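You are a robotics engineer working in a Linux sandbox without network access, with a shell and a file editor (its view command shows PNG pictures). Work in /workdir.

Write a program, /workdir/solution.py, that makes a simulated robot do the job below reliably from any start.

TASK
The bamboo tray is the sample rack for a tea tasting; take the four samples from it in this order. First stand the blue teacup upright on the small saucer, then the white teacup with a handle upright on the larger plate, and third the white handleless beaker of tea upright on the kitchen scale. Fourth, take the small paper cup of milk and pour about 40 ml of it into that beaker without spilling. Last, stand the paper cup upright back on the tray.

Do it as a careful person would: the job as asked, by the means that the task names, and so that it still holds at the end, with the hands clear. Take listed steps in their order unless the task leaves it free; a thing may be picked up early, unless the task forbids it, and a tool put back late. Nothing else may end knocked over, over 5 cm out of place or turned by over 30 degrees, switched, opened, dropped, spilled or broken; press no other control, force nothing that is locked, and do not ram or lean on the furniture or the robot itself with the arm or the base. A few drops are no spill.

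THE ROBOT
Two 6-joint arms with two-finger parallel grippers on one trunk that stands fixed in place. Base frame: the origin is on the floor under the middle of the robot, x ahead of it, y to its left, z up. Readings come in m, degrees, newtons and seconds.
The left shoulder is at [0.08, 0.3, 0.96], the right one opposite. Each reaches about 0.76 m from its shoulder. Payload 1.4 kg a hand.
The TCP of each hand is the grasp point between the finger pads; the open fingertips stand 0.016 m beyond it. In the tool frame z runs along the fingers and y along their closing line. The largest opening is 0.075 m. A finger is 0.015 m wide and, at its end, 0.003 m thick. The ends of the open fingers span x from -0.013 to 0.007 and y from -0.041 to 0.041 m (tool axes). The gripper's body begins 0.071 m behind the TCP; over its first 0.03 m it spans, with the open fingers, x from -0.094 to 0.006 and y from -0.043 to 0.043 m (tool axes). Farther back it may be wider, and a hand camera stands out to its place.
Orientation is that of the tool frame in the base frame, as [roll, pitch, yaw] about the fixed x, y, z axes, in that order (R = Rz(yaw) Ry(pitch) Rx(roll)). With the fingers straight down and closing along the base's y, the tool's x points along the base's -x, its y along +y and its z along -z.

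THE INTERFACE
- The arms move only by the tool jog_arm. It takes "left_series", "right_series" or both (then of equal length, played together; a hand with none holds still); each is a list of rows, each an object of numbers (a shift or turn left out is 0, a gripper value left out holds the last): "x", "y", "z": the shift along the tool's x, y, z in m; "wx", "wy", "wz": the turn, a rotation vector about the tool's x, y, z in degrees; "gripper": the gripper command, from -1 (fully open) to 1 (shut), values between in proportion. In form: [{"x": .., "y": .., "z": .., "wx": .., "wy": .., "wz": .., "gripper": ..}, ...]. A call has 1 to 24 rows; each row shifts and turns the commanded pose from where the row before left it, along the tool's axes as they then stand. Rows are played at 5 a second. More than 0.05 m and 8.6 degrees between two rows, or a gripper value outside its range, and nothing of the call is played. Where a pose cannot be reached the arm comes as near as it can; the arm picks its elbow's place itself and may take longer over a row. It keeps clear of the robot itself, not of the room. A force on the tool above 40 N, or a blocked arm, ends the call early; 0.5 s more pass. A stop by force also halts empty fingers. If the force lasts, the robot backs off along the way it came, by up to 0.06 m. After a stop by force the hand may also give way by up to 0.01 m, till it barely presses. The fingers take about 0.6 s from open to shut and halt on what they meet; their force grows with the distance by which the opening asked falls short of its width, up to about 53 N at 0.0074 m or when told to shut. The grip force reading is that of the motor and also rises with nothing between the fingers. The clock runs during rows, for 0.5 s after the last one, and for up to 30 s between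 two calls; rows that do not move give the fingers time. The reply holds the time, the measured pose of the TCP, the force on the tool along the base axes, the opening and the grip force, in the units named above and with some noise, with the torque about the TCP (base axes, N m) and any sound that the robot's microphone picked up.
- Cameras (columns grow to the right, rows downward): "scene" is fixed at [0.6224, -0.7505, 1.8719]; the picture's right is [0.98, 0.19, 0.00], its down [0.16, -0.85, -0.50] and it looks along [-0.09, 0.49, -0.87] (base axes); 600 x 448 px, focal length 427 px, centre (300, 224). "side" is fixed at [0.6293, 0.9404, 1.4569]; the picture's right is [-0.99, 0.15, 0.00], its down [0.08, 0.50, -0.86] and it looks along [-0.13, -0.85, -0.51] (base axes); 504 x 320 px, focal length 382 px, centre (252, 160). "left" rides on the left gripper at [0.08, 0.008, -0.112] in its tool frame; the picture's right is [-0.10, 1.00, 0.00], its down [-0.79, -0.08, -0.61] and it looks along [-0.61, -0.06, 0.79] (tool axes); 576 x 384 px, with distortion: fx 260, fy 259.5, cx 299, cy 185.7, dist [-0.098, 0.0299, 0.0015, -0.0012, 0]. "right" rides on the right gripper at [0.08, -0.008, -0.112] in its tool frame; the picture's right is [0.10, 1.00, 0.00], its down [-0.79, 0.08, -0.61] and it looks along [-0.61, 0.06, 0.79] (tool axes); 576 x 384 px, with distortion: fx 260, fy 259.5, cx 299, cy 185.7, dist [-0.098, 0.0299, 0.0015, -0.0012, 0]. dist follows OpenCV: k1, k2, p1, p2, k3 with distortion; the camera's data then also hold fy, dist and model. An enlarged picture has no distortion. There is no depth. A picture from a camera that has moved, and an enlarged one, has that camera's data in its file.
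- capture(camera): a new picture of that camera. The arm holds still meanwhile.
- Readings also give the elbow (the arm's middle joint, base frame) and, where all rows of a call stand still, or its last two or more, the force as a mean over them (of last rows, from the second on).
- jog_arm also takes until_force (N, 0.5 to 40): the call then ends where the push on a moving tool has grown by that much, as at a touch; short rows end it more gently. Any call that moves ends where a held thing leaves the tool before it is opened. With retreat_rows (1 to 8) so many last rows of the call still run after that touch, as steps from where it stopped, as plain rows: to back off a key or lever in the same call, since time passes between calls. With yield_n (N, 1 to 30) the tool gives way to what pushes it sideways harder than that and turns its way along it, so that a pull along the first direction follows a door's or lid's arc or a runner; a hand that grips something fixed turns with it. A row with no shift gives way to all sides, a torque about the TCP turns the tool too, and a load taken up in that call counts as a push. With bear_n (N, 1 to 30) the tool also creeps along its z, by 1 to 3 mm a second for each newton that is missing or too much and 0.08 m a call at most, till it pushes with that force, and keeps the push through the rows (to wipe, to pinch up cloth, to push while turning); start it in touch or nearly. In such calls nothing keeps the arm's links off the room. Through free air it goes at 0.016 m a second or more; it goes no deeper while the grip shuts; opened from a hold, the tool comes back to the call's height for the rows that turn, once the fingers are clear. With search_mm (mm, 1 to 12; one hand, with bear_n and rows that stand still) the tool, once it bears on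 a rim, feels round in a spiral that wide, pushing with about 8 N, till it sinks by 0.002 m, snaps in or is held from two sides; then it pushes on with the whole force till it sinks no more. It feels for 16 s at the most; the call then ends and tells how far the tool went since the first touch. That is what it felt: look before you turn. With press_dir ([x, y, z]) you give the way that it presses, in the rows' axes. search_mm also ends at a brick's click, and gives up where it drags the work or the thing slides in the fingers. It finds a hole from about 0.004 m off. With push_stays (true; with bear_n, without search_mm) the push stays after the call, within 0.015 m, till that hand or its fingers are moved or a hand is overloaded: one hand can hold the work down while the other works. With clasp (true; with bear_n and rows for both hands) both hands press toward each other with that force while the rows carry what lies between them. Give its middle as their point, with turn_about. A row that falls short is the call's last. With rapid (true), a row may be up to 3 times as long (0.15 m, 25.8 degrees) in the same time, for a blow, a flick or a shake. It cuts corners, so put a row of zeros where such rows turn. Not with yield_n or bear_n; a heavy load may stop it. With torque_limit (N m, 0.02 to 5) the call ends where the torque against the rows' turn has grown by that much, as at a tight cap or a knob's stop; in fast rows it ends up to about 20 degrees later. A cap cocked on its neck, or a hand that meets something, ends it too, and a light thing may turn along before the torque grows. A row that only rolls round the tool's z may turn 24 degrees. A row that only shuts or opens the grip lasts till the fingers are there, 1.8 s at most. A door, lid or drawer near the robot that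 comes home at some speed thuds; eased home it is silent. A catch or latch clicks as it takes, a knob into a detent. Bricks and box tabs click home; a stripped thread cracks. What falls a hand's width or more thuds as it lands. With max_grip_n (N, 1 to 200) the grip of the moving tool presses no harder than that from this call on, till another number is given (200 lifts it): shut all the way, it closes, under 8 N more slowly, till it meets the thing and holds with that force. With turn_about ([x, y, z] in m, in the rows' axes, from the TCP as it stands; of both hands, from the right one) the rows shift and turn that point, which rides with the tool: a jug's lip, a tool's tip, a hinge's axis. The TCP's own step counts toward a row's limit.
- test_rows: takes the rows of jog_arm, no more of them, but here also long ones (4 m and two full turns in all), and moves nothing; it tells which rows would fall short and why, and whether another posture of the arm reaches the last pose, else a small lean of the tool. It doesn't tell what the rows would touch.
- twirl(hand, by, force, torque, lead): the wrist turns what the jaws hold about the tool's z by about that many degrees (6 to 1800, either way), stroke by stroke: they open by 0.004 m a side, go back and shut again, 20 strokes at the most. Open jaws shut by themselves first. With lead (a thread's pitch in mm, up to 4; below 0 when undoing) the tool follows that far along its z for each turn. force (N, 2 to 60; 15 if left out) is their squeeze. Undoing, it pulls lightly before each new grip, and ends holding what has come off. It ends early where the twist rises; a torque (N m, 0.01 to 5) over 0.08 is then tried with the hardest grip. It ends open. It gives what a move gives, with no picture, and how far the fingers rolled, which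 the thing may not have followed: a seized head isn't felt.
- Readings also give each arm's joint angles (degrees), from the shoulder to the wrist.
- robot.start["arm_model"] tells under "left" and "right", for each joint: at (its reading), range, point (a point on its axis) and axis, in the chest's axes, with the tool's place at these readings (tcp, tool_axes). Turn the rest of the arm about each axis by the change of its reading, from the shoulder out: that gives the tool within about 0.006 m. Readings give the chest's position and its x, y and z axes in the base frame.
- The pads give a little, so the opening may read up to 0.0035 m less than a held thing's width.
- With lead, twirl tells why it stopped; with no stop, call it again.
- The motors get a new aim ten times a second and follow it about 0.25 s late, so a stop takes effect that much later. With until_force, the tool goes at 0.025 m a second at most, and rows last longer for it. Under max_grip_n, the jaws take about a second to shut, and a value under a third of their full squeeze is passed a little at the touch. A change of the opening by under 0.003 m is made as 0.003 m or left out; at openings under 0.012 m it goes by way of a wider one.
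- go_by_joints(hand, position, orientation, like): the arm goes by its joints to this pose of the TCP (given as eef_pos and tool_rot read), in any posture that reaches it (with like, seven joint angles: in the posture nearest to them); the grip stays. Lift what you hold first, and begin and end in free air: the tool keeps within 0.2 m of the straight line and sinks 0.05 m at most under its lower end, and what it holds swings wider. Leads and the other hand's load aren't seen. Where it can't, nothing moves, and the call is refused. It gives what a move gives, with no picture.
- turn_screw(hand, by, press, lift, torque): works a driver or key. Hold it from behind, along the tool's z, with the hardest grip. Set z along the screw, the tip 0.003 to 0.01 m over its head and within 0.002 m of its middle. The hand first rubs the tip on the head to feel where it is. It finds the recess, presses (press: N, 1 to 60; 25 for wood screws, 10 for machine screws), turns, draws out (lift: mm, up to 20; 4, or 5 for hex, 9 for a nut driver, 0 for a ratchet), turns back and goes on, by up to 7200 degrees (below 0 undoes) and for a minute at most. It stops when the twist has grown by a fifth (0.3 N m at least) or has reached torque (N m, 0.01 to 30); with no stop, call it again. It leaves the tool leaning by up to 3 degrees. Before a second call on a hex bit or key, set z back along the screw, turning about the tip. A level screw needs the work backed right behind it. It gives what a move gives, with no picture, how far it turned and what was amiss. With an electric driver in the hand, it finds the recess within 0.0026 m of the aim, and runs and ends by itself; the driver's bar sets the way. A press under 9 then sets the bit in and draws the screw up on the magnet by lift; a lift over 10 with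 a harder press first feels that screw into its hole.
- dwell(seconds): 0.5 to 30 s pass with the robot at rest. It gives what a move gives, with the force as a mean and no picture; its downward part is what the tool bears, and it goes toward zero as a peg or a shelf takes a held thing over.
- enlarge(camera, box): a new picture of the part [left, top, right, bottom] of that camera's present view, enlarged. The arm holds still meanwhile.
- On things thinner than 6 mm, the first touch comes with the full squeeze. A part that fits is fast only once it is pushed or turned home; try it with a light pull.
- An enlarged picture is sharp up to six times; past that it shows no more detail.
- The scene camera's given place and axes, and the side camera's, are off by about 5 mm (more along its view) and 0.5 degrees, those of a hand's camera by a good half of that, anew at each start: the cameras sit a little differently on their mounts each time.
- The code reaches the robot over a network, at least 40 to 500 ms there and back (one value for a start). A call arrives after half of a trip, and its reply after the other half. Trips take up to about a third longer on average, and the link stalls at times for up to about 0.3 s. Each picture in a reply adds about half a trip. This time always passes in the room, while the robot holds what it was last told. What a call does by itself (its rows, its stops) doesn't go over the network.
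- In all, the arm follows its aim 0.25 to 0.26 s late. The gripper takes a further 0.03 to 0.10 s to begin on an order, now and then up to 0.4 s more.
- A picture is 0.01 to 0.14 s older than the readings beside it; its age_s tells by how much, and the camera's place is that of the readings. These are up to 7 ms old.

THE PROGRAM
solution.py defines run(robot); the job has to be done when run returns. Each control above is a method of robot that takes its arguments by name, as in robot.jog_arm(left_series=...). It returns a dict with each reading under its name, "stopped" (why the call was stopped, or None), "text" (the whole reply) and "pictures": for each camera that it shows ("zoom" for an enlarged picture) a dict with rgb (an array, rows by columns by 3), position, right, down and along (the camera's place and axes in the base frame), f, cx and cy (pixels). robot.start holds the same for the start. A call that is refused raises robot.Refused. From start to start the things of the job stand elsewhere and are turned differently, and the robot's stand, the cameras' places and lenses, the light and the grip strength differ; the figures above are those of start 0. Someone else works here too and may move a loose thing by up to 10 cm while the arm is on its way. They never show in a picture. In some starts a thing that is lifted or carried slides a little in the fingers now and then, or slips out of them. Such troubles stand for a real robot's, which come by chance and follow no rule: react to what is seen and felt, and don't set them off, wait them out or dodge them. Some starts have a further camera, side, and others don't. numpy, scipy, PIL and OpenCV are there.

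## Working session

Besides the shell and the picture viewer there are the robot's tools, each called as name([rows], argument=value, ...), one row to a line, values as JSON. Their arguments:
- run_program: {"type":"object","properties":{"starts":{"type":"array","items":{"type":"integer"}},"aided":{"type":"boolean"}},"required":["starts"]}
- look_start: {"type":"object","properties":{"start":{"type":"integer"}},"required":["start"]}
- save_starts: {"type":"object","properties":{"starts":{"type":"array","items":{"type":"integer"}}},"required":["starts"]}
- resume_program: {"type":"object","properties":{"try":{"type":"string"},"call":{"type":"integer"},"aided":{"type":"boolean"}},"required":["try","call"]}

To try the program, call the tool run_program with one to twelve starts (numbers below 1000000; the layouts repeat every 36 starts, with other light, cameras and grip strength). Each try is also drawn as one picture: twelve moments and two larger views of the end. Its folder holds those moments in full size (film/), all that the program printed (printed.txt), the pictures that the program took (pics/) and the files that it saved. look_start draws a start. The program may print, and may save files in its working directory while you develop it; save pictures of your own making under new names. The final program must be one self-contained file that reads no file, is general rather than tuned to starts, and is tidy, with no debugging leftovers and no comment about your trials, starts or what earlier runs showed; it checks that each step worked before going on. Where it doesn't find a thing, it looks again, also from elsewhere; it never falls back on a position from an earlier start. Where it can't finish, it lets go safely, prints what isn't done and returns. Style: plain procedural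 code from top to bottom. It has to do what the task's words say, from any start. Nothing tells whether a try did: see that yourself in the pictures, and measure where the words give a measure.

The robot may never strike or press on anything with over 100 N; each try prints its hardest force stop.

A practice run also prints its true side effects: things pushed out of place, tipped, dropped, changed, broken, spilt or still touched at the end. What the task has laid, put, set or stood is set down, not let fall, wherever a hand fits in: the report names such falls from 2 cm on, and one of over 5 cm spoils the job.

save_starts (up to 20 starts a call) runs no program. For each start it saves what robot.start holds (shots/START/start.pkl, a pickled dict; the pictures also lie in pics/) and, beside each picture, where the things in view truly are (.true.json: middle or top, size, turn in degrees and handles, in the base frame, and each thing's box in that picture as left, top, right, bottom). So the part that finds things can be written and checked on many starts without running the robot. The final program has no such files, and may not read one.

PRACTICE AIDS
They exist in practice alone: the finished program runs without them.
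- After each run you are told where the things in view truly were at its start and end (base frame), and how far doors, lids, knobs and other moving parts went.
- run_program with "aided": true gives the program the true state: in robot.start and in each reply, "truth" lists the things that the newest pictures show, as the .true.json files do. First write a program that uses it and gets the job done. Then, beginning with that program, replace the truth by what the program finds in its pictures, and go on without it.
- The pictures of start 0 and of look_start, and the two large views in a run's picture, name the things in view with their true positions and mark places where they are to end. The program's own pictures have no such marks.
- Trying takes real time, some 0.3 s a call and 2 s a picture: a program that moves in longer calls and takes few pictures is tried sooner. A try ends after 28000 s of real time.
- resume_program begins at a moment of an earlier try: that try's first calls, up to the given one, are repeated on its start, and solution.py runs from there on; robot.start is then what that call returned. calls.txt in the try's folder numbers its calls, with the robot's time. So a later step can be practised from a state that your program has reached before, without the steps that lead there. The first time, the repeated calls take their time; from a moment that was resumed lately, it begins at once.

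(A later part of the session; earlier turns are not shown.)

```bash
cd /workdir && cat p2b_display.py p3_plan.py
```

```text
# ---------------------------------------------------------------- the scale's display

# The display's digits, at one character to the millimetre.
FONT = (
    '  .+###+       +##.     .+###+.    .+###+.       .###   +#######+    +###+.  .#########.  .+###+.    .+###+   ',
    '  #######    .####.    .#######.  +#######.      ####   +#######+   +######. .#########. .#######.  .######+  ',
    ' +##. .##.  +##+##.    ###. .###  ###. .##+     +####   +##        .##+ .##+  ......+##  ###   ###  ###. .##+ ',
    ' ##+   +##  ++..##.    +#+   +## .++.   ##+    .##+##   +#+        +##   ...       .##.  ##+   +## .##+   +## ',
    ' ##+   +##  .  .##.          +##        ##+    +#..##   +#+ ...    ##+             +#+   ###   +## .##.   +## ',
    '.##+   .##.    .##.         .##+     ..+##.   .#+ .##   ###+###+  .##.+##+.       .##.   .##+.+##. .##+   +##.',
    '.##+   .##.    .##.        .###     .###+     ##. .##   ########+ .########+      ##+     .#####.   ###. .###.',
    '.##+   .##.    .##.       +###.      ####+.  +#+  .##   +++.  +##..###. .###     +##.    .##+++##.  .########.',
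    ' ##+   .##.    .##.      +##+.         .##+ .#+   .##         .##..##+   .##.    ##+     ##+   +##.  .###+.##.',
    ' ##+   +##     .##.     +##+            +##.+##########       .##+ ##+   .##.   .##.    .##+   .##.       +## ',
    ' +##   +##     .##.    .##+      +##.   +##.+##########.++.   .##. +##   .##.   +##.    .##+   .##. ...   +## ',
    ' .##+..##+     .##.    ###...... .###...###       .##.  ###...###  .##+ .###    ###      ###   +##. +##. +##+ ',
    '  +######   +########+.#########. +#######+       .##.  .#######.   +######.    ##+      .###+###+  .######+  ',
    '   +###+    +++#++#+#+.++++++++#.  .+###+.        .##.   .+###+.     .###+.     +++       .+###+.    .+###+   ',
)


def digits_near(pic, T, reach):
    """The likeliest place of three digits in T's plane, within reach of it, and each one's scores for 0 to 9."""
    ink = np.pad([[' .+#'.index(mark) for mark in row] for row in FONT], ((2, 2), (0, 0))).astype(np.float32)
    glyphs = np.hsplit(cv2.resize(-ink, None, fx=2, fy=2), 10)
    x, y = np.meshgrid(np.arange(-reach - .017, reach + .017, .0005), np.arange(reach + .01, -reach - .01, -.0005))
    points = apply(T, np.dstack([x, y, 0 * x]))
    green = cv2.GaussianBlur(pic['rgb'][..., 1].astype(np.float32), (0, 0), 1)
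    flat = sample(green, project(pic, points)) + RANDOM.standard_normal(x.shape, np.float32)  # never quite blank
    scores = np.array([cv2.dilate(cv2.matchTemplate(flat, glyph, cv2.TM_CCOEFF_NORMED), np.ones((3, 5)))
                       for glyph in glyphs])
    places = np.array([scores[..., :-44], scores[..., 22:-22], scores[..., 44:]])
    row, column = np.unravel_index(places.max(1).sum(0).argmax(), places.shape[2:])
    return points[row + 18, column + 33], places[..., row, column]


def read_display(pic, scale):
    """The three digits on the display in an enlarged picture, as a number; None unless all of them are clear."""
    middle = apply(scale, DISPLAY).mean(0)
    for reach, turns, sizes in ((.08, [-5., 0., 5.], [1]), (.014, np.arange(-9, 10, 3.), [.86, .93, 1, 1.07, 1.15])):
        fits = [digits_near(pic, frame(pic['position'] + size * (middle - pic['position']),
                                       axes(scale) @ spin_about('z', turn)), reach)
                for turn in turns for size in sizes]
        middle, scores = max(fits, key=lambda fit: fit[1].max(1).sum())
    second, best = np.sort(scores, axis=1)[:, -2:].T
    return int(scores.argmax(1) @ [100, 10, 1]) if best.min() > .8 and (best - second).min() > .03 else None

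# ---------------------------------------------------------------- planning

# The hand as spheres (x, y, z, radius) in the tool's frame: fingers, body and wrist, the camera on its rod.
FINGER = np.array([[.002, .022, .010, .007], [-.002, .024, -.005, .011], [-.008, .026, -.025, .016],
                   [-.012, .028, -.050, .020], [-.045, .028, -.055, .020], [-.075, .025, -.075, .025],
                   [-.015, .025, -.085, .025]])
HAND = np.vstack([FINGER, FINGER * [1, -1, 1, 1],
                  [[-.044, 0, -.100, .045], [-.044, 0, -.166, .040], [-.044, 0, -.240, .040],
                   [.020, 0, -.124, .008], [.050, 0, -.124, .008], [.087, 0, -.124, .019]]])
# For each cup: how far the fingertips may reach into it, how far its weight pulls the arm down, and by how many
# degrees it sags in the pinch.
DIP = {'blue teacup': .022, 'white teacup': .022, 'beaker': .028, 'paper cup': .027}
SAG = {'blue teacup': .030, 'white teacup': .030, 'beaker': .036, 'paper cup': .014}
HANG = {'blue teacup': 7, 'white teacup': 7, 'beaker': 2.5, 'paper cup': 6}
CARRY_HEIGHT = COUNTER + .028
CARRY_GAP, HAND_GAP = .009, .028
POURING_REACH = .6


def outward(arm, points):
    return unit((points - arm['base']) * [1, 1, 0])


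def radius_of(arm, points):
    return np.linalg.norm((points - arm['base'])[..., :2], axis=-1)


def nominal_trim(name):
    """What has to be added to a command to bear a cup: a shift and a turn, along the arm, to its left and up."""
    return SAG.get(name, 0) * np.array([[.15, 0, 1], [0, -2.6, 0]])


def aim(arm, tools, trim):
    """The commands that bring the soft arm to these poses; the trim swings with the arm and grows with its reach."""
    swing = spin_about('z', heading_of(origin(tools) - arm['base']))
    shift = swing @ trim[0] * (radius_of(arm, origin(tools))[..., None] / .6) ** 2
    return frame(origin(tools) - arm['shift'] + shift, spin(swing @ trim[1]) @ axes(tools) @ arm['lean'].T)


def joint_room(arm, tools):
    """How far the arm is from its nearest limit at these poses; a degree counts as a millimetre."""
    wrist = origin(tools) + axes(tools) @ [-.044, 0, -.1663]
    out = outward(arm, wrist)
    along, left = tools[..., :3, 2], np.cross(UP, out)
    sideways = (along * left).sum(-1)
    hand = np.arctan2(along[..., 2], (along * out).sum(-1))
    u = radius_of(arm, wrist) - .02 - .074 * np.cos(hand)
    v = wrist[..., 2] - arm['base'][2] - .074 * np.sin(hand)
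    span = np.hypot(u, v)
    upper = np.arctan2(v, u) + np.arccos(np.clip((.264 ** 2 + span ** 2 - .2523 ** 2) / (.528 * span), -1, 1))
    fore = np.arctan2(v - .264 * np.sin(upper), u - .264 * np.cos(upper))
    roll = np.arccos(np.clip((tools[..., :3, 0] * unit(np.cross(left, along))).sum(-1), -1, 1))
    angles = np.degrees([np.pi / 2 - upper, upper - fore + .24, fore - hand - .24, np.arcsin(sideways), roll])
    limits = np.reshape([80, 170, 85, 85, 115], (5,) + (1,) * span.ndim)
    return np.minimum(.513 - span, (limits - np.abs(angles)).min(0) / 1000)


def solids(name):
    """A thing as upright rounded boxes: x, y, half length, half width, rounding and height in its own frame."""
    if name == 'tray':
        a, b, _, h = SLAB[name]
        rims = [(s * (a - .008), 0, 0, b - .008, .008, h) for s in (-1, 1)]
        rims += [(0, s * (b - .008), a - .008, 0, .008, h) for s in (-1, 1)]
        return rims + [(0, 0, a, b, 0, SEAT[name][0])]
    if name == 'scale':
        a, b, _, h = SLAB[name]
        tare_button = (.055, -.087, 0, 0, .012, h + .016)
        return [(0, 0, a, b, 0, h + .001), tare_button]
    return [(0, 0, 0, 0, *PROFILE[name][-1])] + [(.055, 0, 0, 0, .014, .057)] * ('teacup' in name)


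def distances(things, points):
    """For each solid of the things: how far these points are beside it, and how far above it."""
    for name, T in things.items():
        local = np.moveaxis((points - origin(T)) @ axes(T), -1, 0)
        for x, y, a, b, r, h in solids(name):
            beside = np.hypot(np.maximum(np.abs(local[0] - x) - a, 0), np.maximum(np.abs(local[1] - y) - b, 0)) - r
            yield np.maximum(beside, 0), local[2] - h


def clearance(things, centres, radii=0):
    """The least gap between spheres and the things."""
    gap = np.ones(centres.shape[:-1])
    for beside, above in distances(things, centres):
        gap = np.minimum(gap, np.hypot(beside, np.maximum(above, 0)))
    return (gap - radii).min(-1)


def crowding(gap):
    return np.where(gap > .002, 3 * np.maximum(1 - gap / .025, 0) ** 2, np.inf)


def risk(arm, things, tools, load=None):
    """0 for poses well within reach and clear of everything, growing towards the limits, infinite past them."""
    room = joint_room(arm, aim(arm, tools, arm['trim'] if load == arm['load'] else nominal_trim(load)))
    centres = apply(tools, HAND[:, :3])
    above = np.maximum(centres[..., 2] - COUNTER, FRONT_EDGE - centres[..., 0]) - HAND[:, 3]
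    gap = np.minimum(clearance(things, centres, HAND[:, 3]), above.min(-1))
    return np.where(room > -.008, np.maximum(1 - room / .025, 0) ** 2 - 600 * room.clip(-1, 0) + crowding(gap), np.inf)


def carrying_risk(arm, things, tools):
    """The same with the held cup, which has to keep off the other cups and should stay low and over the counter."""
    cups = tools @ arm['hold']
    cost = crowding(clearance(without(things, *FLATS), apply(cups, cup_points(arm['load']))))
    nearest = min(T[0, 3] for T in things.values())
    cost += 10 * (cups[..., 2, 3] - COUNTER) + 30 * np.maximum(nearest - .01 - cups[..., 0, 3], 0)
    return cost + risk(arm, things, tools, arm['load'])


def headroom(arm, things, tools):
    """How far these poses could sink before the hand or its cup came down on the counter or on a thing close by."""
    centres, radii = apply(tools, HAND[:, :3]), 1.3 * HAND[:, 3]
    if arm['load']:
        points = apply(tools @ arm['hold'], cup_points(arm['load']))
        centres, radii = np.concatenate([centres, points], -2), np.pad(radii, (0, points.shape[-2]))
    height = centres[..., 2] - COUNTER
    for beside, above in distances(things, centres):
        height = np.minimum(height, above + np.maximum(beside - radii - .02, 0))
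    return (height - radii).min(-1)


def skimming(arm, things, tools):
    """These poses at the height where the held cup just clears the things."""
    return shifted(tools, (arm['gap'] - headroom(arm, things, tools))[..., None] * UP)


def pinch(name, side, pitch):
    """The tool's pose on a cup's left (1) or right (-1) rim, in a frame at the cup's foot with x ahead."""
    (r, h), t = PROFILE[name][-1], np.radians(pitch)
    depth = min(.65 * r * np.tan(t) - .007 / np.cos(t), DIP[name] - .016 * np.sin(t) - .007 * np.cos(t))
    return frame([0, side * (r - .003), h - depth], tool_axes(0, pitch))


def pinch_of(hold):
    """The same for a cup that hangs in the fingers."""
    tool = np.linalg.inv(hold)
    return frame(R=spin_about('z', -heading_of(tool[:3, 2]))) @ tool


def drawn_in(arm, heading, height, pitch, radius=.27):
    """The tool's pose at a height over the arm's base, pointing away from it."""
    out = spin_about('z', heading)[..., 0]
    return frame(arm['base'] + (radius * out.T).T + np.multiply.outer(height, UP), tool_axes(heading, pitch))


def over_rim(tools):
    return shifted(tools, .045 * UP - .02 * unit(tools[..., :3, 2] * [1, 1, 0]))


def plan_pick(arm, things, name, hand):
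    """The cost and the tool's pose of the best heading for this pinch."""
    cup, others = things[name], without(things, name)
    turn = np.arange(-45, 46, 5.)
    lean = spin(np.cross(UP, cup[:3, 2]))
    tools = frame(origin(cup), lean @ spin_about('z', heading_of(origin(cup) - arm['base']) + turn)) @ hand
    cost = risk(arm, others, tools) + risk(arm, things, over_rim(tools)) / 2 + (turn / 40) ** 2
    cost += risk(arm, others, shifted(tools, .025 * UP), name)
    if 'teacup' in name:
        handle = apply(cup, HANDLE[:3])
        gap = np.linalg.norm(apply(tools, HAND[:, :3])[:, :, None] - handle, axis=-1) - HAND[:, 3, None]
        cost += 10 * np.maximum(1 - gap.min((1, 2)) / .035, 0) ** 2
    return cost.min(), tools[cost.argmin()]


def seat_of(things, goal):
    """Where a cup's foot belongs on a goal; on the scale that is the middle of the part beyond the display."""
    return origin(things[goal]) + axes(things[goal]) @ [0, .018 * (goal == 'scale'), SEAT[goal][0]]


def hiding(things, feet, eyes):
    """From 0 to 1, how nearly the beaker, with its foot at each place, hides the scale's display from each eye."""
    corners = apply(things['scale'], DISPLAY)
    lines = corners + np.arange(0, .2, .01)[:, None, None] * unit(eyes[:, None, None] - corners)
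    gap = clearance({'beaker': frame()}, lines.reshape(len(eyes), -1, 3) - feet[..., None, None, :])
    return np.maximum(1 - gap / .015, 0)


def seats_on(arm, things, goal):
    """Places for a cup's foot on a goal, and their costs; on the scale it must suit the pouring and the reading."""
    spread = np.vstack([0 * UP, circle(8) / 2, circle(12)])
    seats, cost = seat_of(things, goal) + .7 * SEAT[goal][1] * spread, .7 * (spread ** 2).sum(1)
    if goal == 'scale':
        cost += 60 * np.maximum(radius_of(arm, seats) - POURING_REACH, 0)
        cost += 3 * hiding(things, seats, arm['cameras']).mean(1)
    return seats, cost


def spare_seats(arm, things):
    """Places on the tray with room for the held cup, and their costs, which grow with the way there."""
    x, y, z = grid(np.linspace(-.1, .1, 9), np.linspace(-.08, .08, 7), SEAT['tray'][0])
    seats = apply(things['tray'], np.column_stack([x, y, z]))
    cost = crowding(clearance(without(things, *FLATS), seats[:, None], .06))
    return seats, cost + 15 * apart(frame(seats), pose(arm) @ arm['hold'])


def plan_put(arm, things, name, hand, seats, costs):
    """The cost and the tool's pose of the best way to stand the cup on one of these seats."""
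    others = without(things, name)
    seat, turn, lean = grid(np.arange(len(seats)), np.arange(-48, 49, 8.), [-3., 0., 3.])
    R = spin_about('z', heading_of(seats[seat] - arm['base']) + turn) @ spin_about('y', lean)
    tools = frame(seats[seat], R) @ hand
    cost = risk(arm, others, tools) + risk(arm, others, shifted(tools, .022 * UP), name)
    cost += risk(arm, others, over_rim(tools)) / 2 + costs[seat] + (turn / 50) ** 2 + (lean / 4) ** 2
    return cost.min(), tools[cost.argmin()]


def pouring(beaker, hand, heading, lean, tilt):
    """The tool's pose with the paper cup tipped away from the fingers; its lip comes over the beaker as it tips.

    The first part of the tilt may be a lean back, which lowers the wrist and lets the cup go farther out.
    """
    (r, h), (beaker_r, beaker_h) = PROFILE['paper cup'][-1], PROFILE['beaker'][-1]
    side, leant = np.sign(hand[1, 3]), np.minimum(lean, tilt)
    roll = np.degrees(np.arccos(np.cos(np.radians(tilt)) / np.cos(np.radians(leant))))
    wall, height = np.radians(np.minimum(roll, 80) + 6.5), np.interp(roll, [55, 75], [.042, .028])
    beside = np.maximum(.014, beaker_r - (height * np.sin(wall) - .018) / np.cos(wall))
    lip = np.stack([.0004 * leant - .005 * (lean - leant), side * beside, beaker_h + height], -1)
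    cup = frame(lip, spin_about('x', side * roll) @ spin_about('y', -leant)) @ frame([0, side * r, -h])
    return frame(origin(beaker), spin_about('z', heading)) @ cup @ hand


def hides_display(arm, things, tools, hand):
    """Whether at these poses the hand or the cups hide the scale's display from every fixed camera."""
    cup = apply(np.linalg.inv(hand), np.outer([.02, .05, .08], UP))
    spheres = np.vstack([HAND, np.column_stack([cup, [.03, .035, .04]]), [-.044, 0, -.3, .05]])
    display, hidden = apply(things['scale'], DISPLAY).mean(0), np.ones(tools.shape[:-2], bool)
    for sight in unit(arm['cameras'] - display)[hiding(things, origin(things['beaker']), arm['cameras']) < 1]:
        gap = np.linalg.norm(np.cross(apply(tools, spheres[:, :3]) - display, sight), axis=-1) - spheres[:, 3]
        hidden &= gap.min(-1) < .015
    return hidden


def plan_pour(arm, things, hand):
    """The cost, and the heading and the lean, of the best way to pour."""
    turn, lean = grid(np.arange(-48, 49, 6.), np.arange(0, 29, 4.))
    heading = heading_of(origin(things['beaker']) - arm['base']) + turn
    tools = pouring(things['beaker'], hand, heading[:, None], lean[:, None], np.arange(0, 91, 15.))
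    cost = 6 * risk(arm, without(things, 'paper cup'), tools, 'paper cup').max(1) + (turn / 50) ** 2 + (lean / 12) ** 2
    cost += 2 * hides_display(arm, things, tools[:, 3:6], hand).mean(1)
    return cost.min(), (heading[cost.argmin()], lean[cost.argmin()])


def plan_lookouts(arm, things):
    """A few poses, the best first, from which the empty hand's camera looks down on the scale's display."""
    display = apply(things['scale'], DISPLAY).mean(0)
    turn, radius, height, pitch = grid(np.arange(-30, 31, 10.), np.arange(.27, .56, .04), [.14, .2, .26, .32],
                                       np.arange(35, 90, 8.))
    tools = drawn_in(arm, heading_of(display - arm['base']) + turn, height, pitch, radius)
    eyes = origin(tools) + axes(tools) @ HAND[-1, :3]
    x, y, z = np.einsum('ni,nij->jn', display - eyes, axes(tools))
    cost = risk(arm, things, tools) + 10 * hiding(things, origin(things['beaker']), eyes)
    cost += ((x / z + .25) / .1) ** 2 + (y / z / .6) ** 2 + 2 * (x * x + y * y + z * z) / (eyes - display)[:, 2]
    lookouts = []
    while len(lookouts) < 3 and np.isfinite(cost.min()):
        lookouts.append(tools[cost.argmin()])
        cost[apart(tools, lookouts[-1]) < .06] = np.inf
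    return lookouts


def plan_pinch(arm, things, name, goal, pour):
    """The cost and the tool's pose of the best pinch that also serves for what follows."""
    plans = []
    for side, pitch in zip(*grid([1, -1], np.arange(20, 47, 2))):
        hand = pinch(name, side, pitch)
        cost, tool = plan_pick(arm, things, name, hand)
        if np.isfinite(cost):
            cost += plan_put(arm, things, name, hand, *seats_on(arm, things, goal))[0]
            cost += plan_pour(arm, things, hand)[0] if pour else 0
        cost += ((46 - pitch) / 16) ** 2 + (max(30 - pitch, 0) / 3) ** 2 * (name == 'paper cup')
        plans.append((cost + (3 * (side > 0) if pour else .3 * (side < 0)), tool))
    return min(plans, key=lambda plan: plan[0])


def glide(arm, A, B, parts):
    """Poses at these parts of the way from A to B, swinging about the arm's base."""
    swing = heading_of(origin(B) - arm['base']) - heading_of(origin(A) - arm['base'])
    swung = frame(arm['base'], spin_about('z', np.append(parts, -1) * swing)) @ frame(-arm['base'])
    B = swung[-1] @ B
    parts = np.reshape(parts, (-1, 1))
    R = axes(A) @ spin(parts * turn_of(axes(A).T @ axes(B)))
    return swung[:-1] @ frame(origin(A) + parts * (origin(B) - origin(A)), R)


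def plan_route(arm, things, A, B):
    """The cost and the poses of the best arc from A to B, between the cups if that can be done and else over them."""
    parts = np.linspace(0, 1, 121)
    direct, plans = glide(arm, A, B, parts), []
    taller = {name: shifted(T, .015 * (name in CUPS) * UP) for name, T in things.items()}
    if not arm['load']:
        heights = origin(direct)[:, 2]
        direct = shifted(direct, np.outer((heights.max() - heights) * np.minimum(2 * np.sin(np.pi * parts), 1), UP))
    for bulge, skew in [(0, 1), *zip(*grid([.06, .03, -.03, -.06, -.12], [.6, 1, 1.8]))]:
        line = shifted(direct, bulge * np.sin(np.pi * parts ** skew)[:, None] * outward(arm, origin(direct)))
        steps = np.linalg.norm(np.diff(origin(line), axis=0, prepend=[origin(A)]) * [1, 1, not arm['load']], axis=1)
        way = np.cumsum(np.hypot(steps, angle_between(A, B) / 200 / len(parts)))
        line = line[np.abs(way - np.linspace(0, way[-1], int(way[-1] / .022) + 2)[:, None]).argmin(1)]
        for below in (without(things, *CUPS) if arm['load'] else {}, taller):
            if arm['load']:
                route = skimming(arm, below, line)
                risks = carrying_risk(arm, things, route)
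            else:
                route = shifted(line, np.maximum(HAND_GAP - headroom(arm, below, line), 0)[:, None] * UP)
                risks = risk(arm, things, route)
            risks = (risks + 30 * np.maximum(route[:, 0, 3] - max(A[0, 3], B[0, 3]), 0))[1:]
            length = np.linalg.norm(np.diff(origin(np.array([A, *route, B])), axis=0), axis=1).sum()
            plans.append((length + 6 * way[-1] * risks.mean() + risks.max() / 2, route))
    return min(plans, key=lambda plan: plan[0])
```

```bash
cd /workdir && cat p4_arm.py
```

```text
# ---------------------------------------------------------------- moving

def read_pose(arm):
    reading, side = arm['reading'], arm['side']
    return frame(reading[side + '_eef_pos'],
                 Rotation.from_euler('xyz', reading[side + '_tool_rot'], degrees=True).as_matrix())


def pose(arm):
    """Where the hand truly is: its reading, put right by what its camera has seen."""
    T = read_pose(arm)
    return frame(origin(T) + arm['shift'], axes(T) @ arm['lean'])


def width(arm):
    return arm['reading'][arm['side'] + '_width']


def holding(arm):
    return arm['load'] is not None and width(arm) > arm['shut'] + .0004


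def grip_changed(arm):
    """Whether the fingers' opening has changed since the held cup was last looked at, as it does in a slide."""
    return abs(width(arm) - arm['opening']) > .0005


def pressing(arm):
    """How far the hand stands above its command, as it does when something bears it."""
    return read_pose(arm)[2, 3] - arm['command'][2, 3]


def hindered(arm):
    """Whether something bears the hand or holds it back more than its own softness accounts for."""
    return pressing(arm) > .016 or apart(read_pose(arm), arm['command']) > .022


def check_slide(arm):
    """Ask for a new grip if the cup has slid or turned far in the fingers."""
    sunk = pinch_of(arm['hold'])[2, 3] - pinch_of(arm['first_hold'])[2, 3]
    if sunk > .008 or angle_between(arm['first_hold'], arm['hold']) > 14:
        arm['first_hold'] = arm['hold']
        raise RuntimeError(f"the {arm['load']} has slid in the fingers")


def uncalibrated():
    return {'shift': np.array([.002, 0, -.005]), 'lean': spin_about('y', 2.)}


def new_arm(robot, side):
    arm = {'side': side, 'base': np.array([.06, .3 if side == 'left' else -.3, .96]), 'reading': robot.start,
           **uncalibrated(), 'mount': np.zeros(3), 'trim': nominal_trim(None),
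           'load': None, 'hold': None, 'gap': CARRY_GAP, 'doubts': {},
           'cameras': np.array([robot.start['pictures'][camera]['position'] for camera in fixed_cameras(robot)])}
    arm['command'] = read_pose(arm)
    return arm


def retrim(arm, shift, turn=(0, 0, 0)):
    here = origin(read_pose(arm))
    swing = spin_about('z', heading_of(here - arm['base']))
    arm['trim'] = arm['trim'] + np.array([shift / (radius_of(arm, here) / .6) ** 2, turn]) @ swing


def play(robot, arm, commands):
    """Run the arm through these commands, drawn in to its reach; anything that ends the move early is raised."""
    beyond = np.maximum(.002 - joint_room(arm, commands), 0)
    if beyond[-1] > .018:
        raise RuntimeError(f"the {arm['side']} arm can't reach so far")
    commands, rows = shifted(commands, -1.25 * beyond.clip(0, .018)[:, None] * outward(arm, origin(commands))), []
    for step in np.linalg.inv([arm['command'], *commands[:-1]]) @ commands:
        values = np.append(origin(step), np.degrees(turn_of(axes(step))))
        rows.append(dict(zip(('x', 'y', 'z', 'wx', 'wy', 'wz'), values.tolist())))
    reply = arm['reading'] = robot.jog_arm(**{arm['side'] + '_series': rows})
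    arm['command'] = commands[-1]
    if reply['stopped'] or 'out of reach' in reply['text']:
        arm['command'] = aim(arm, pose(arm), arm['trim'] * holding(arm))
        raise RuntimeError(f"the {arm['side']} arm stopped short: {reply['stopped'] or 'out of reach'}")


def move(robot, arm, T, speed=.06, within=None):
    """Glide to a pose; with within, trim the command until the hand rests that close to it."""
    for tries in range(6):
        A, B = arm['command'], aim(arm, T, arm['trim'])
        rows = max(5 * np.linalg.norm(origin(B) - origin(A)) / speed, angle_between(A, B) / min(60 * speed, 4.5))
        count = min(int(rows) + 1, 24)
        play(robot, arm, glide(arm, A, B, (1 - np.cos(np.pi * np.arange(1, count + 1) / count)) / 2))
        T = shifted(T, origin(arm['command']) - origin(B))
        miss = origin(T) - origin(pose(arm))
        if within is None or np.linalg.norm(miss / within) < 1 or tries == 5 or hindered(arm):
            return
        if np.linalg.norm(miss) > .05:
            raise RuntimeError(f"the {arm['side']} arm is held back")
        retrim(arm, .9 * miss, .5 * turn_of(axes(T) @ axes(pose(arm)).T))


def travel(robot, arm, things, T):
    """Take the empty hand to a pose by a way that is clear of the things."""
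    cost, route = plan_route(arm, things, pose(arm), T)
    if np.isinf(cost):
        raise RuntimeError(f"the {arm['side']} arm has no clear way")
    move(robot, arm, route[0], .1)
    for first in range(1, len(route), 24):
        play(robot, arm, aim(arm, route[first:first + 24], arm['trim']))
    move(robot, arm, T, .1)


def grip(robot, arm, opening, force=200):
    rows = [{'gripper': 1 - 2 * opening / .075}, {}, {}]
    arm['reading'] = robot.jog_arm(**{arm['side'] + '_series': rows}, max_grip_n=force)


def park(robot, arm, things):
    """Draw the hand in and swing it aside, out of the cameras' view of the counter."""
    arm['trim'] = nominal_trim(None)
    travel(robot, arm, things, drawn_in(arm, 30 * np.sign(arm['base'][1]), .14, 35))


# ---------------------------------------------------------------- looking

def arm_bodies(arm):
    """An arm and what it holds, as convex clouds of points."""
    tool, ball = pose(arm), np.vstack([circle(8), .6 * circle(8) + .8 * UP, .6 * circle(8) - .8 * UP])
    centres = apply(tool, HAND[:, :3])
    bodies = [centre + 1.2 * radius * ball for centre, radius in zip(centres, HAND[:, 3])]
    chain = np.array([arm['base'], arm['reading'][arm['side'] + '_elbow'], centres[16]])
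    bodies += [np.vstack([a + .068 * ball, b + .068 * ball]) for a, b in zip(chain, chain[1:])]
    return bodies + (cup_bodies({arm['load']: tool @ arm['hold']}) if arm['load'] else [])


def finger_bodies(arm):
    finger = np.array([[.007, 0, .016], [.007, .003, .016], [-.008, 0, .016], [-.06, 0, -.05], [.007, 0, -.07],
                       [.007, .026, -.07], [.007, .014, -.022]]) + [0, width(arm) / 2, 0]
    return [apply(pose(arm), finger * [1, side, 1]) for side in (-1, 1)]


def as_true(arm, pic):
    """A hand camera's picture with the place and the axes that the camera truly has."""
    read, true = read_pose(arm), pose(arm)
    turned = {axis: axes(true) @ axes(read).T @ pic[axis] for axis in ('right', 'down', 'along')}
    return dict(pic, **turned, position=origin(true) + axes(true) @ (eye_of(pic, read) + arm['mount']))


def hand_picture(robot, arm):
    pic = as_true(arm, robot.capture(camera=arm['side'])['pictures'][arm['side']])
    return masked(prepared(pic), finger_bodies(arm))


def fixed_cameras(robot):
    return [camera for camera in ('scene', 'side') if camera in robot.start['pictures']]


def fixed_picture(robot, arms, camera):
    pic = prepared(robot.capture(camera=camera)['pictures'][camera])
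    return masked(pic, [body for arm in arms for body in arm_bodies(arm)])


def enlarged(robot, pic, camera, point, size):
    """A new picture of what lies within size of a point in a camera's view."""
    h, w = pic['rgb'].shape[:2]
    half = np.array([w / h, 1]) * np.clip(size * pic['f'] / np.linalg.norm(point - pic['position']), h / 12, h / 2)
    middle = np.clip(project(pic, point), half, [w, h] - half)
    return robot.enlarge(camera=camera, box=[*(middle - half).tolist(), *(middle + half).tolist()])['pictures']['zoom']


def calibrate_mount(robot, arm):
    """Find where the hand's camera sits, from the open fingertips seen against the wall."""
    pic, tool = hand_picture(robot, arm), pose(arm)
    tips = np.array([[.007, -.039, .016], [.007, .039, .016]])
    found = []
    for x, y in project(pic, apply(tool, tips)).round().astype(int):
        window = pic['rgb'][y - 16:y + 24, x - 18:x + 18].max(2).astype(np.float32)
        window = cv2.GaussianBlur(cv2.resize(window, None, fx=4, fy=4, interpolation=cv2.INTER_CUBIC), (0, 0), 2)
        dark = window < .4 * np.percentile(window, 5) + .6 * np.percentile(window, 60)
        labels = cv2.connectedComponents(dark.astype(np.uint8))[1]
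        rows, columns = np.nonzero(labels == np.bincount(labels[-1], dark[-1]).argmax())
        found.append([x - 18.375 + columns[rows < rows.min() + 8].mean() / 4, y - 16.5 + rows.min() / 4])
    across = [np.eye(3) - np.outer(ray, ray) for ray in rays(pic, found) @ axes(tool)]
    error = np.linalg.solve(sum(across), across[0] @ tips[0] + across[1] @ tips[1]) - eye_of(pic, tool)
    if np.linalg.norm(error) < .012:
        arm['mount'] = arm['mount'] + error


def wake(robot, arm):
    """Raise a hand from where it starts, calibrate its camera and its fingers, and park it."""
    move(robot, arm, shifted(pose(arm), max(.99 - pose(arm)[2, 3], 0) * UP), .12)
    grip(robot, arm, .075)
    move(robot, arm, drawn_in(arm, 0, .2, 18), .12)
    calibrate_mount(robot, arm)
    grip(robot, arm, 0)
    arm['shut'] = width(arm)
    grip(robot, arm, .04)
    park(robot, arm, {})


def survey(robot, arms, things, needed):
    """Update all things from the scene camera; look from elsewhere for the needed ones, and give those not found."""
    lost = THINGS
    for camera in ['scene'] + fixed_cameras(robot):
        pic = fixed_picture(robot, arms, camera)
        lost = recognise(pic, things, lost) if camera == 'scene' else recognise(pic, dict(things), lost, False)
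        lost = [name for name in lost if name in needed]
        if not lost:
            return lost
    for arm, heading in [(arm, heading) for heading in (-10, 25) for arm in arms]:
        move(robot, arm, drawn_in(arm, heading * np.sign(arm['base'][1]), .22, 55), .12)
        lost = recognise(hand_picture(robot, arm), things, lost)
        park(robot, arm, things)
        if not lost:
            break
    return lost


def convincing(agreement, seen):
    """Whether a fitted outline can be believed; the less of it is in view, the better that has to agree."""
    return agreement > np.interp(seen, [.14, .15, .3], [1, .9, .6])


def in_place(pic, things, name):
    """Whether the scene camera shows a thing where it was: True, False, or None if that place is hidden."""
    before, pic = things[name], pic if name in CUPS else masked(pic, cup_bodies(things))
    merit, T = locate(pic, things, name, before)
    if merit:
        return bool(apart(T, before) < .012)
    T, agreement, seen = refine(pic, name, before, before, np.array([.004, .004, .002, 0, 0, .01]))
    if convincing(agreement, seen) and apart(T, before) < .012:
        return True
    return False if seen > .6 else None


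def sight(pic, name, T, pivot, slack, tilts):
    """Like locate, for a hand camera's picture; it starts from several heights, as a rim's two edges look alike."""
    spread, fits = np.array([slack, slack, slack, *np.radians(tilts), 0]), []
    for rise in slack * np.array([0, -1, 1, -2, 2]):
        guess, score = search(pic, name, shifted(T, rise * UP), pivot, spread * [1, 1, .33, 1, 1, 1])
        guess, agreement, seen = refine(pic, name, guess, pivot, np.minimum(spread, [.005] * 3 + [.03] * 3))
        change = np.linalg.inv(pivot) @ guess @ np.linalg.inv(T) @ pivot
        oddness = ((np.append(origin(change), turn_of(axes(change)))[:5] / spread[:5]) ** 2).sum()
        fits.append(((agreement + score / 2 - .01 * oddness) * convincing(agreement, seen), guess))
    merit, T = max(fits, key=lambda fit: fit[0])
    return merit * (merit > .7), T


def spot(robot, arm, things, name, slack, tilt=.5):
    """The pose in which the hand's camera sees a standing thing near its place, or None."""
    pic = hand_picture(robot, arm)
    if arm['load']:
        pic = masked(pic, cup_bodies({arm['load']: pose(arm) @ arm['hold']}))
    for lean in (tilt, 4 * tilt):
        merit, T = sight(pic, name, things[name], shifted(things[name], .03 * UP), slack, (lean, lean))
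        if merit:
            return T
    return None


def align(robot, arm, things, name, slack, tilt=.5):
    """Put the arm's idea of its own pose right by how its camera sees a standing thing."""
    T, tool = spot(robot, arm, things, name, slack, tilt), pose(arm)
    if T is None:
        return False
    if tilt_of(np.linalg.inv(things[name]) @ T) > 6:  # more than the arm is ever off: the thing stands on an edge
        things[name] = T
    level = spin(np.cross(T[:3, 2], things[name][:3, 2]))
    arm['lean'] = axes(read_pose(arm)).T @ level @ axes(tool)
    arm['shift'] = arm['shift'] + origin(things[name]) - origin(tool) - level @ (origin(T) - origin(tool))
    return True


def make_sure(robot, arms, arm, things, name):
    """Check on arrival that a thing hasn't been moved; a doubt that a survey has proved wrong isn't raised again."""
    there = in_place(fixed_picture(robot, arms, 'scene'), things, name)
    if there is None:
        there = spot(robot, arm, things, name, .012, 2) is not None
    if not there and not (name in arm['doubts'] and apart(arm['doubts'][name], things[name]) < .008):
        arm['doubts'][name], arm['gap'] = things[name], HAND_GAP
        raise RuntimeError(f'the {name} may have been moved')


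def check_hold(robot, arm):
    """See how the cup hangs in the fingers now, as before or slid down; if neither shows, carry it higher."""
    if not holding(arm):
        raise RuntimeError(f"the {arm['load']} is not in the fingers")
    pic, tool, arm['opening'] = hand_picture(robot, arm), pose(arm), width(arm)
    cup, pivot = tool @ arm['hold'], tool @ frame(R=axes(pinch_of(arm['hold'])).T)
    merit, T = sight(pic, arm['load'], cup, pivot, .0015, (2.5, 1.5))
    if merit < 1.25:
        slid = sight(pic, arm['load'], cup @ frame(-.01 * UP), pivot, .005, (10, 8))
        merit, T = slid if slid[0] > merit + .12 else (merit, T)
    if merit:
        arm['hold'] = np.linalg.inv(tool) @ T
    else:
        arm['gap'] = HAND_GAP
```

```bash
cd /workdir && cat p5_job.py
```

```text
# ---------------------------------------------------------------- picking and placing

def pick(robot, arms, things, name, goal, pour):
    """Pinch a cup's rim with the arm that suits best, and lift it."""
    things[name] = upright(things[name])
    cost, tool, arm = min(((*plan_pinch(arm, things, name, goal, pour), arm) for arm in arms), key=lambda plan: plan[0])
    if np.isinf(cost):
        raise RuntimeError(f'there is no way to take the {name} to the {goal}')
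    grip(robot, arm, .04)
    travel(robot, arm, things, over_rim(tool))
    make_sure(robot, arms, arm, things, name)
    if not align(robot, arm, things, name, .012, .7 if name == 'paper cup' else 2):
        arm.update(uncalibrated())
        raise RuntimeError(f'the {name} is not in front of the hand')
    if 'teacup' in name and not lies_on(things, goal, origin(things[name])):
        things[name] = turned_to_handle(hand_picture(robot, arm), things, name)
    cost, tool = plan_pinch(arm, things, name, goal, pour)
    if np.isinf(cost):
        raise RuntimeError(f"the {arm['side']} hand can't take the {name} to the {goal}")
    travel(robot, arm, things, over_rim(tool))
    move(robot, arm, shifted(tool, .025 * UP), .05, .003)
    if not align(robot, arm, things, name, .004):
        raise RuntimeError(f'the {name} is not under the fingers')
    move(robot, arm, tool, .04, .002)
    if hindered(arm):
        raise RuntimeError(f"the fingers have come down on the {name}'s rim")
    grip(robot, arm, 0, 25 if name == 'paper cup' else 200)
    arm['load'], arm['trail'], cup = name, [], things.pop(name)
    hand = pinch_of(np.linalg.inv(pose(arm)) @ cup)
    roll = axes(pose(arm)) @ axes(hand).T @ spin_about('x', -np.sign(hand[1, 3]) * HANG[name])
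    rolled = frame(origin(pose(arm)), roll @ axes(hand))
    arm['hold'] = arm['first_hold'] = np.linalg.inv(rolled) @ cup
    arm['trim'], arm['gap'] = .7 * nominal_trim(name), CARRY_GAP
    move(robot, arm, shifted(rolled, CARRY_GAP * UP), .03, [.006, .006, .003])
    check_hold(robot, arm)
    check_slide(arm)
    return arm


def step_to(robot, arm, foot):
    move(robot, arm, foot @ pinch_of(arm['hold']), .035, [.01, .01, .003])


def way_to(robot, arm, things, T):
    """The held cup's poses on a clear way to this pose of the tool; from a tight spot it first goes back as it came."""
    while True:
        here = pose(arm)
        righted = frame(origin(here), spin(np.cross((here @ arm['hold'])[:3, 2], UP)) @ axes(here))
        cost, route = plan_route(arm, things, righted, T)
        if np.isfinite(cost):
            return np.array([*route, T]) @ np.linalg.inv(pinch_of(arm['hold']))
        if not arm['trail']:
            raise RuntimeError(f"the {arm['load']} has no clear way")
        step_to(robot, arm, arm['trail'].pop())


def carry(robot, arms, arm, things, T):
    """Take the held cup to where this pose has it, upright and so low that it would come to no harm if it slipped."""
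    *feet, last = way_to(robot, arm, things, T)
    planned_gap = arm['gap']
    for step, foot in enumerate(feet):
        arm['trail'].append(shifted(foot, (arm['gap'] - planned_gap) * UP))
        step_to(robot, arm, arm['trail'][-1])
        if hindered(arm):
            arm['gap'] = HAND_GAP
        if step % 4 == 0 or hindered(arm) or grip_changed(arm):
            check_hold(robot, arm)
        if lies_on(things, 'tray', origin(foot)):
            check_slide(arm)
        if step % 2 == 1 and arm['gap'] == CARRY_GAP:
            pic, flats = fixed_picture(robot, arms, 'scene'), without(things, *CUPS)
            near = [name for name in flats if clearance({name: flats[name]}, origin(foot)[None]) < .2]
            if False in [in_place(pic, things, name) for name in near]:
                arm['gap'] = HAND_GAP
    move(robot, arm, last @ pinch_of(arm['hold']), .04, .004)


def let_go(robot, arm, things):
    """Open the fingers on a standing cup and draw them out upwards."""
    grip(robot, arm, .036)
    things[arm['load']] = upright(pose(arm) @ arm['hold'])
    arm['load'], arm['trim'] = None, nominal_trim(None)
    move(robot, arm, over_rim(pose(arm)), .05)


def lower(robot, arm, tool):
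    """Lower the held cup towards this pose of the tool until what lies under it bears it."""
    move(robot, arm, shifted(tool, .008 * UP), .04, .003)
    arm['trim'] = nominal_trim(None)
    move(robot, arm, tool, .025)
    for _ in range(12):
        before = origin(pose(arm))
        step = np.append(.6 * (origin(tool) - before)[:2].clip(-.003, .003), -.005)
        play(robot, arm, shifted(arm['command'], step)[None])
        here, press = origin(pose(arm)), pressing(arm)
        if before[2] - here[2] < .001 and press > (.008 if here[2] < tool[2, 3] + .006 else .018):
            play(robot, arm, shifted(arm['command'], (press - .003) * UP)[None])
            return
        if here[2] < tool[2, 3] - .02:
            break
    raise RuntimeError(f"nothing bears the {arm['load']}")


def over_seat(robot, arms, arm, things, seats, costs):
    """Carry the held cup to just above the best of these seats; gives the pose in which it is to stand there."""
    cost, tool = plan_put(arm, things, arm['load'], pinch_of(arm['hold']), seats, costs)
    if np.isinf(cost):
        raise RuntimeError(f"the {arm['load']}'s place is out of reach")
    foot = tool @ np.linalg.inv(pinch_of(arm['hold']))
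    carry(robot, arms, arm, things, skimming(arm, without(things, *CUPS), tool))
    return foot


def set_down(robot, arm, things, foot):
    """Stand the held cup in this pose, however it has slid in the fingers."""
    check_hold(robot, arm)
    lower(robot, arm, foot @ pinch_of(arm['hold']))
    let_go(robot, arm, things)


def put(robot, arms, arm, things, goal):
    """Stand the held cup on its goal; the small saucer needs a close look."""
    foot = over_seat(robot, arms, arm, things, *seats_on(arm, things, goal))
    make_sure(robot, arms, arm, things, goal)
    if goal == 'saucer':
        align(robot, arm, things, goal, .01)
    set_down(robot, arm, things, foot)


def put_back(robot, arms, arm, things):
    """Stand the held cup on the nearest free part of the tray."""
    recognise(fixed_picture(robot, arms, 'scene'), things, ['tray'])
    set_down(robot, arm, things, over_seat(robot, arms, arm, things, *spare_seats(arm, things)))


def clear_away(robot, arms, arm, things, last_resort):
    """Leave an arm empty and parked, whatever it was doing; as a last resort its cup is stood right where it is."""
    if holding(arm) and last_resort:
        foot = pose(arm) @ np.linalg.inv(pinch_of(arm['hold']))
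        set_down(robot, arm, things, shifted(foot, -headroom(arm, without(things, *CUPS), pose(arm)) * UP))
    elif holding(arm):
        put_back(robot, arms, arm, things)
    elif arm['load']:
        let_go(robot, arm, things)
    for _ in range(3):
        if clearance(things, apply(pose(arm), HAND[:, :3]), HAND[:, 3]) < .008:
            move(robot, arm, glide(arm, pose(arm), over_rim(pose(arm)), [.5])[0], .05)
    park(robot, arm, things)


# ---------------------------------------------------------------- pouring

ENOUGH = 36  # grams of milk; a little more follows, and the least that can be added would overshoot 40 ml
READY_TILT = 36.
BLIND_TILT = 60.  # a cup that is a third full only begins to pour here


def milk_kept(tilt):
    """Millilitres that the paper cup holds at this tilt."""
    height, across = grid(np.linspace(.0045, .096, 92), np.linspace(-1, 1, 81))
    radius = np.interp(height, [0, .0965], [.026, .037])
    wet = (height - .0965) * np.cos(np.radians(tilt)) < (radius * across - .037) * np.sin(np.radians(tilt))
    return (2 * radius ** 2 * np.sqrt(1 - across ** 2) * wet).sum() * .025 * 1e3


def next_tilt(tilt, amount):
    """The tilt at which the paper cup holds so many millilitres less than at this one."""
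    tilts = np.arange(90, 29, -2)
    kept = [milk_kept(tilt) for tilt in tilts]
    return np.interp(np.interp(tilt, tilts[::-1], kept[::-1]) - amount, kept, tilts)


def wanting(milk):
    return milk['poured'] < ENOUGH and milk['tilt'] < 90


def glance(robot, arm, scale, camera):
    """What the display reads through this camera, or None."""
    display = apply(scale, DISPLAY).mean(0)
    if camera != arm['side']:
        return read_display(enlarged(robot, robot.start['pictures'][camera], camera, display, .09), scale)
    return read_display(as_true(arm, enlarged(robot, hand_picture(robot, arm), camera, display, .07)), scale)


def weigh(robot, arm, scale, milk, cameras, pouring_now=False):
    """Note the scale's reading once it is steady or a pour has to stop; False if no camera shows a likely one."""
    for camera in sorted(cameras, key=lambda camera: camera != milk['camera']):
        readings = []
        while len(readings) < 20:
            grams = glance(robot, arm, scale, camera)
            before = grams if milk['before'] is None else milk['before']
            if grams is None or not -5 < grams - before < 100:
                break
            readings.append(grams)
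            if readings[-3:] == [grams] * 3 or (pouring_now and grams - before >= ENOUGH):
                milk.update(before=before, poured=grams - before, camera=camera, known=not pouring_now)
                return True
            robot.dwell(seconds=.5)
    return False


def weigh_from_anywhere(robot, arms, things, milk):
    """Read the scale with the hands free; if no fixed camera shows its display, bring a hand's camera to it."""
    arm = min(arms, key=lambda arm: radius_of(arm, origin(things['scale'])))
    if weigh(robot, arm, things['scale'], milk, fixed_cameras(robot)):
        return
    for lookout in plan_lookouts(arm, things):
        travel(robot, arm, things, lookout)
        seen = weigh(robot, arm, things['scale'], milk, [arm['side']])
        park(robot, arm, things)
        if seen:
            return
    raise RuntimeError("the scale's display can't be read")


def beside_beaker(robot, arms, arm, things):
    """Carry the paper cup to the beaker; gives the heading and the lean for pouring, which are chosen anew there."""
    for _ in range(2):
        cost, way = plan_pour(arm, things, pinch_of(arm['hold']))
        if np.isinf(cost):
            raise RuntimeError('the beaker is out of reach for pouring')
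        carry(robot, arms, arm, things, pouring(things['beaker'], pinch_of(arm['hold']), *way, 0.))
    return way


def tip(robot, arm, beaker, way, tilt, within=None):
    """Tip the paper cup about its lip, from the tilt that it has to this one."""
    start = tilt_of(pose(arm) @ arm['hold'])
    tilts = np.linspace(start, tilt, int(abs(tilt - start) / 18) + 2)
    *passed, last = pouring(beaker, pinch_of(arm['hold']), *way, tilts[1:])
    for tool in passed:
        move(robot, arm, tool, .04)
    move(robot, arm, last, .04, within)


def pour_by_steps(robot, arm, things, milk, way):
    """Tip the cup by steps, each too small to pour too much, until the scale shows enough or can't be read."""
    tilt = max(milk['tilt'] - 4, READY_TILT)
    while wanting(milk):
        milk['known'] = False
        tip(robot, arm, things['beaker'], way, tilt)
        if grip_changed(arm):
            check_hold(robot, arm)
            tilt = tilt_of(pose(arm) @ arm['hold'])
        further, milk['tilt'] = tilt > milk['tilt'], max(tilt, milk['tilt'])
        check_slide(arm)
        if not weigh(robot, arm, things['scale'], milk, fixed_cameras(robot), True):
            if further and (tilt > BLIND_TILT or milk['poured'] > 2):
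                robot.dwell(seconds=3)
                return
            tilt = milk['tilt']
        tilt = next_tilt(tilt, np.clip(ENOUGH + 2 - milk['poured'], 4.5, 31))


def pour_milk(robot, arms, arm, things, milk):
    """Pour, right the cup and read the scale, again if milk is wanting; ends early if the display is hidden."""
    way = beside_beaker(robot, arms, arm, things)
    for _ in range(4):
        try:
            tip(robot, arm, things['beaker'], way, READY_TILT, .003)
            check_hold(robot, arm)
            check_slide(arm)
            make_sure(robot, arms, arm, things, 'beaker')
            align(robot, arm, things, 'beaker', .006)
            tip(robot, arm, things['beaker'], way, READY_TILT, .003)
            pour_by_steps(robot, arm, things, milk, way)
        finally:
            if holding(arm):
                tip(robot, arm, things['beaker'], way, 0.)
        if not (weigh(robot, arm, things['scale'], milk, fixed_cameras(robot)) and wanting(milk)):
            return


# ---------------------------------------------------------------- the job

JOB = (('blue teacup', 'saucer'), ('white teacup', 'plate'), ('beaker', 'scale'), ('paper cup', 'tray'))
TURNS = 18  # picks in all, with those that have to be done again


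def stands_on(things, name, goal):
    return (name in things and goal in things
            and apart(things[name], frame(seat_of(things, goal))) < SEAT[goal][1] + .006)


def run(robot):
    arms = [new_arm(robot, side) for side in ('left', 'right')]
    milk = {'before': None, 'poured': 0, 'known': False, 'tilt': READY_TILT, 'camera': None}
    things, lost, undone = {}, [], JOB
    for turn in range(TURNS + 4):
        try:
            for arm in arms:
                if turn:
                    clear_away(robot, arms, arm, things, turn > TURNS + 1)
                else:
                    wake(robot, arm)
            lost = survey(robot, arms, things, ('tray',) + CUPS + tuple(goal for _, goal in undone))
            if stands_on(things, 'beaker', 'scale') and not milk['known']:
                weigh_from_anywhere(robot, arms, things, milk)
            undone = [(name, goal) for name, goal in JOB
                      if not stands_on(things, name, goal) or (name == 'paper cup' and wanting(milk))]
            if not undone or turn >= TURNS:
                break
            name, goal = undone[0]
            if name in lost or goal in lost or 'tray' in lost:
                raise RuntimeError('not to be seen: ' + ', '.join(lost))
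            pour = name == 'paper cup' and wanting(milk)
            arm = pick(robot, arms, things, name, goal, pour)
            if pour:
                pour_milk(robot, arms, arm, things, milk)
            put(robot, arms, arm, things, goal)
        except (RuntimeError, robot.Refused) as trouble:
            print(f'Interrupted: {trouble}.')
    print(f"The scale gained {milk['poured']} g of milk.")
    for name, goal in JOB:
        if not stands_on(things, name, goal):
            print(f'Not done: the {name} is not in its place on the {goal}.')
        elif name in lost:
            print(f'Not checked: the {name} could not be seen on the {goal}.')
    if milk['poured'] < ENOUGH:
        print('Not done: the scale has not shown 40 ml of milk.')
```

```bash
cd /workdir && mkdir -p old/final1 && cp p*.py solution.py old/final1/ && md5sum solution.py
```

```text
6270e16f8151f6406d162ea4452f2c48  solution.py
```

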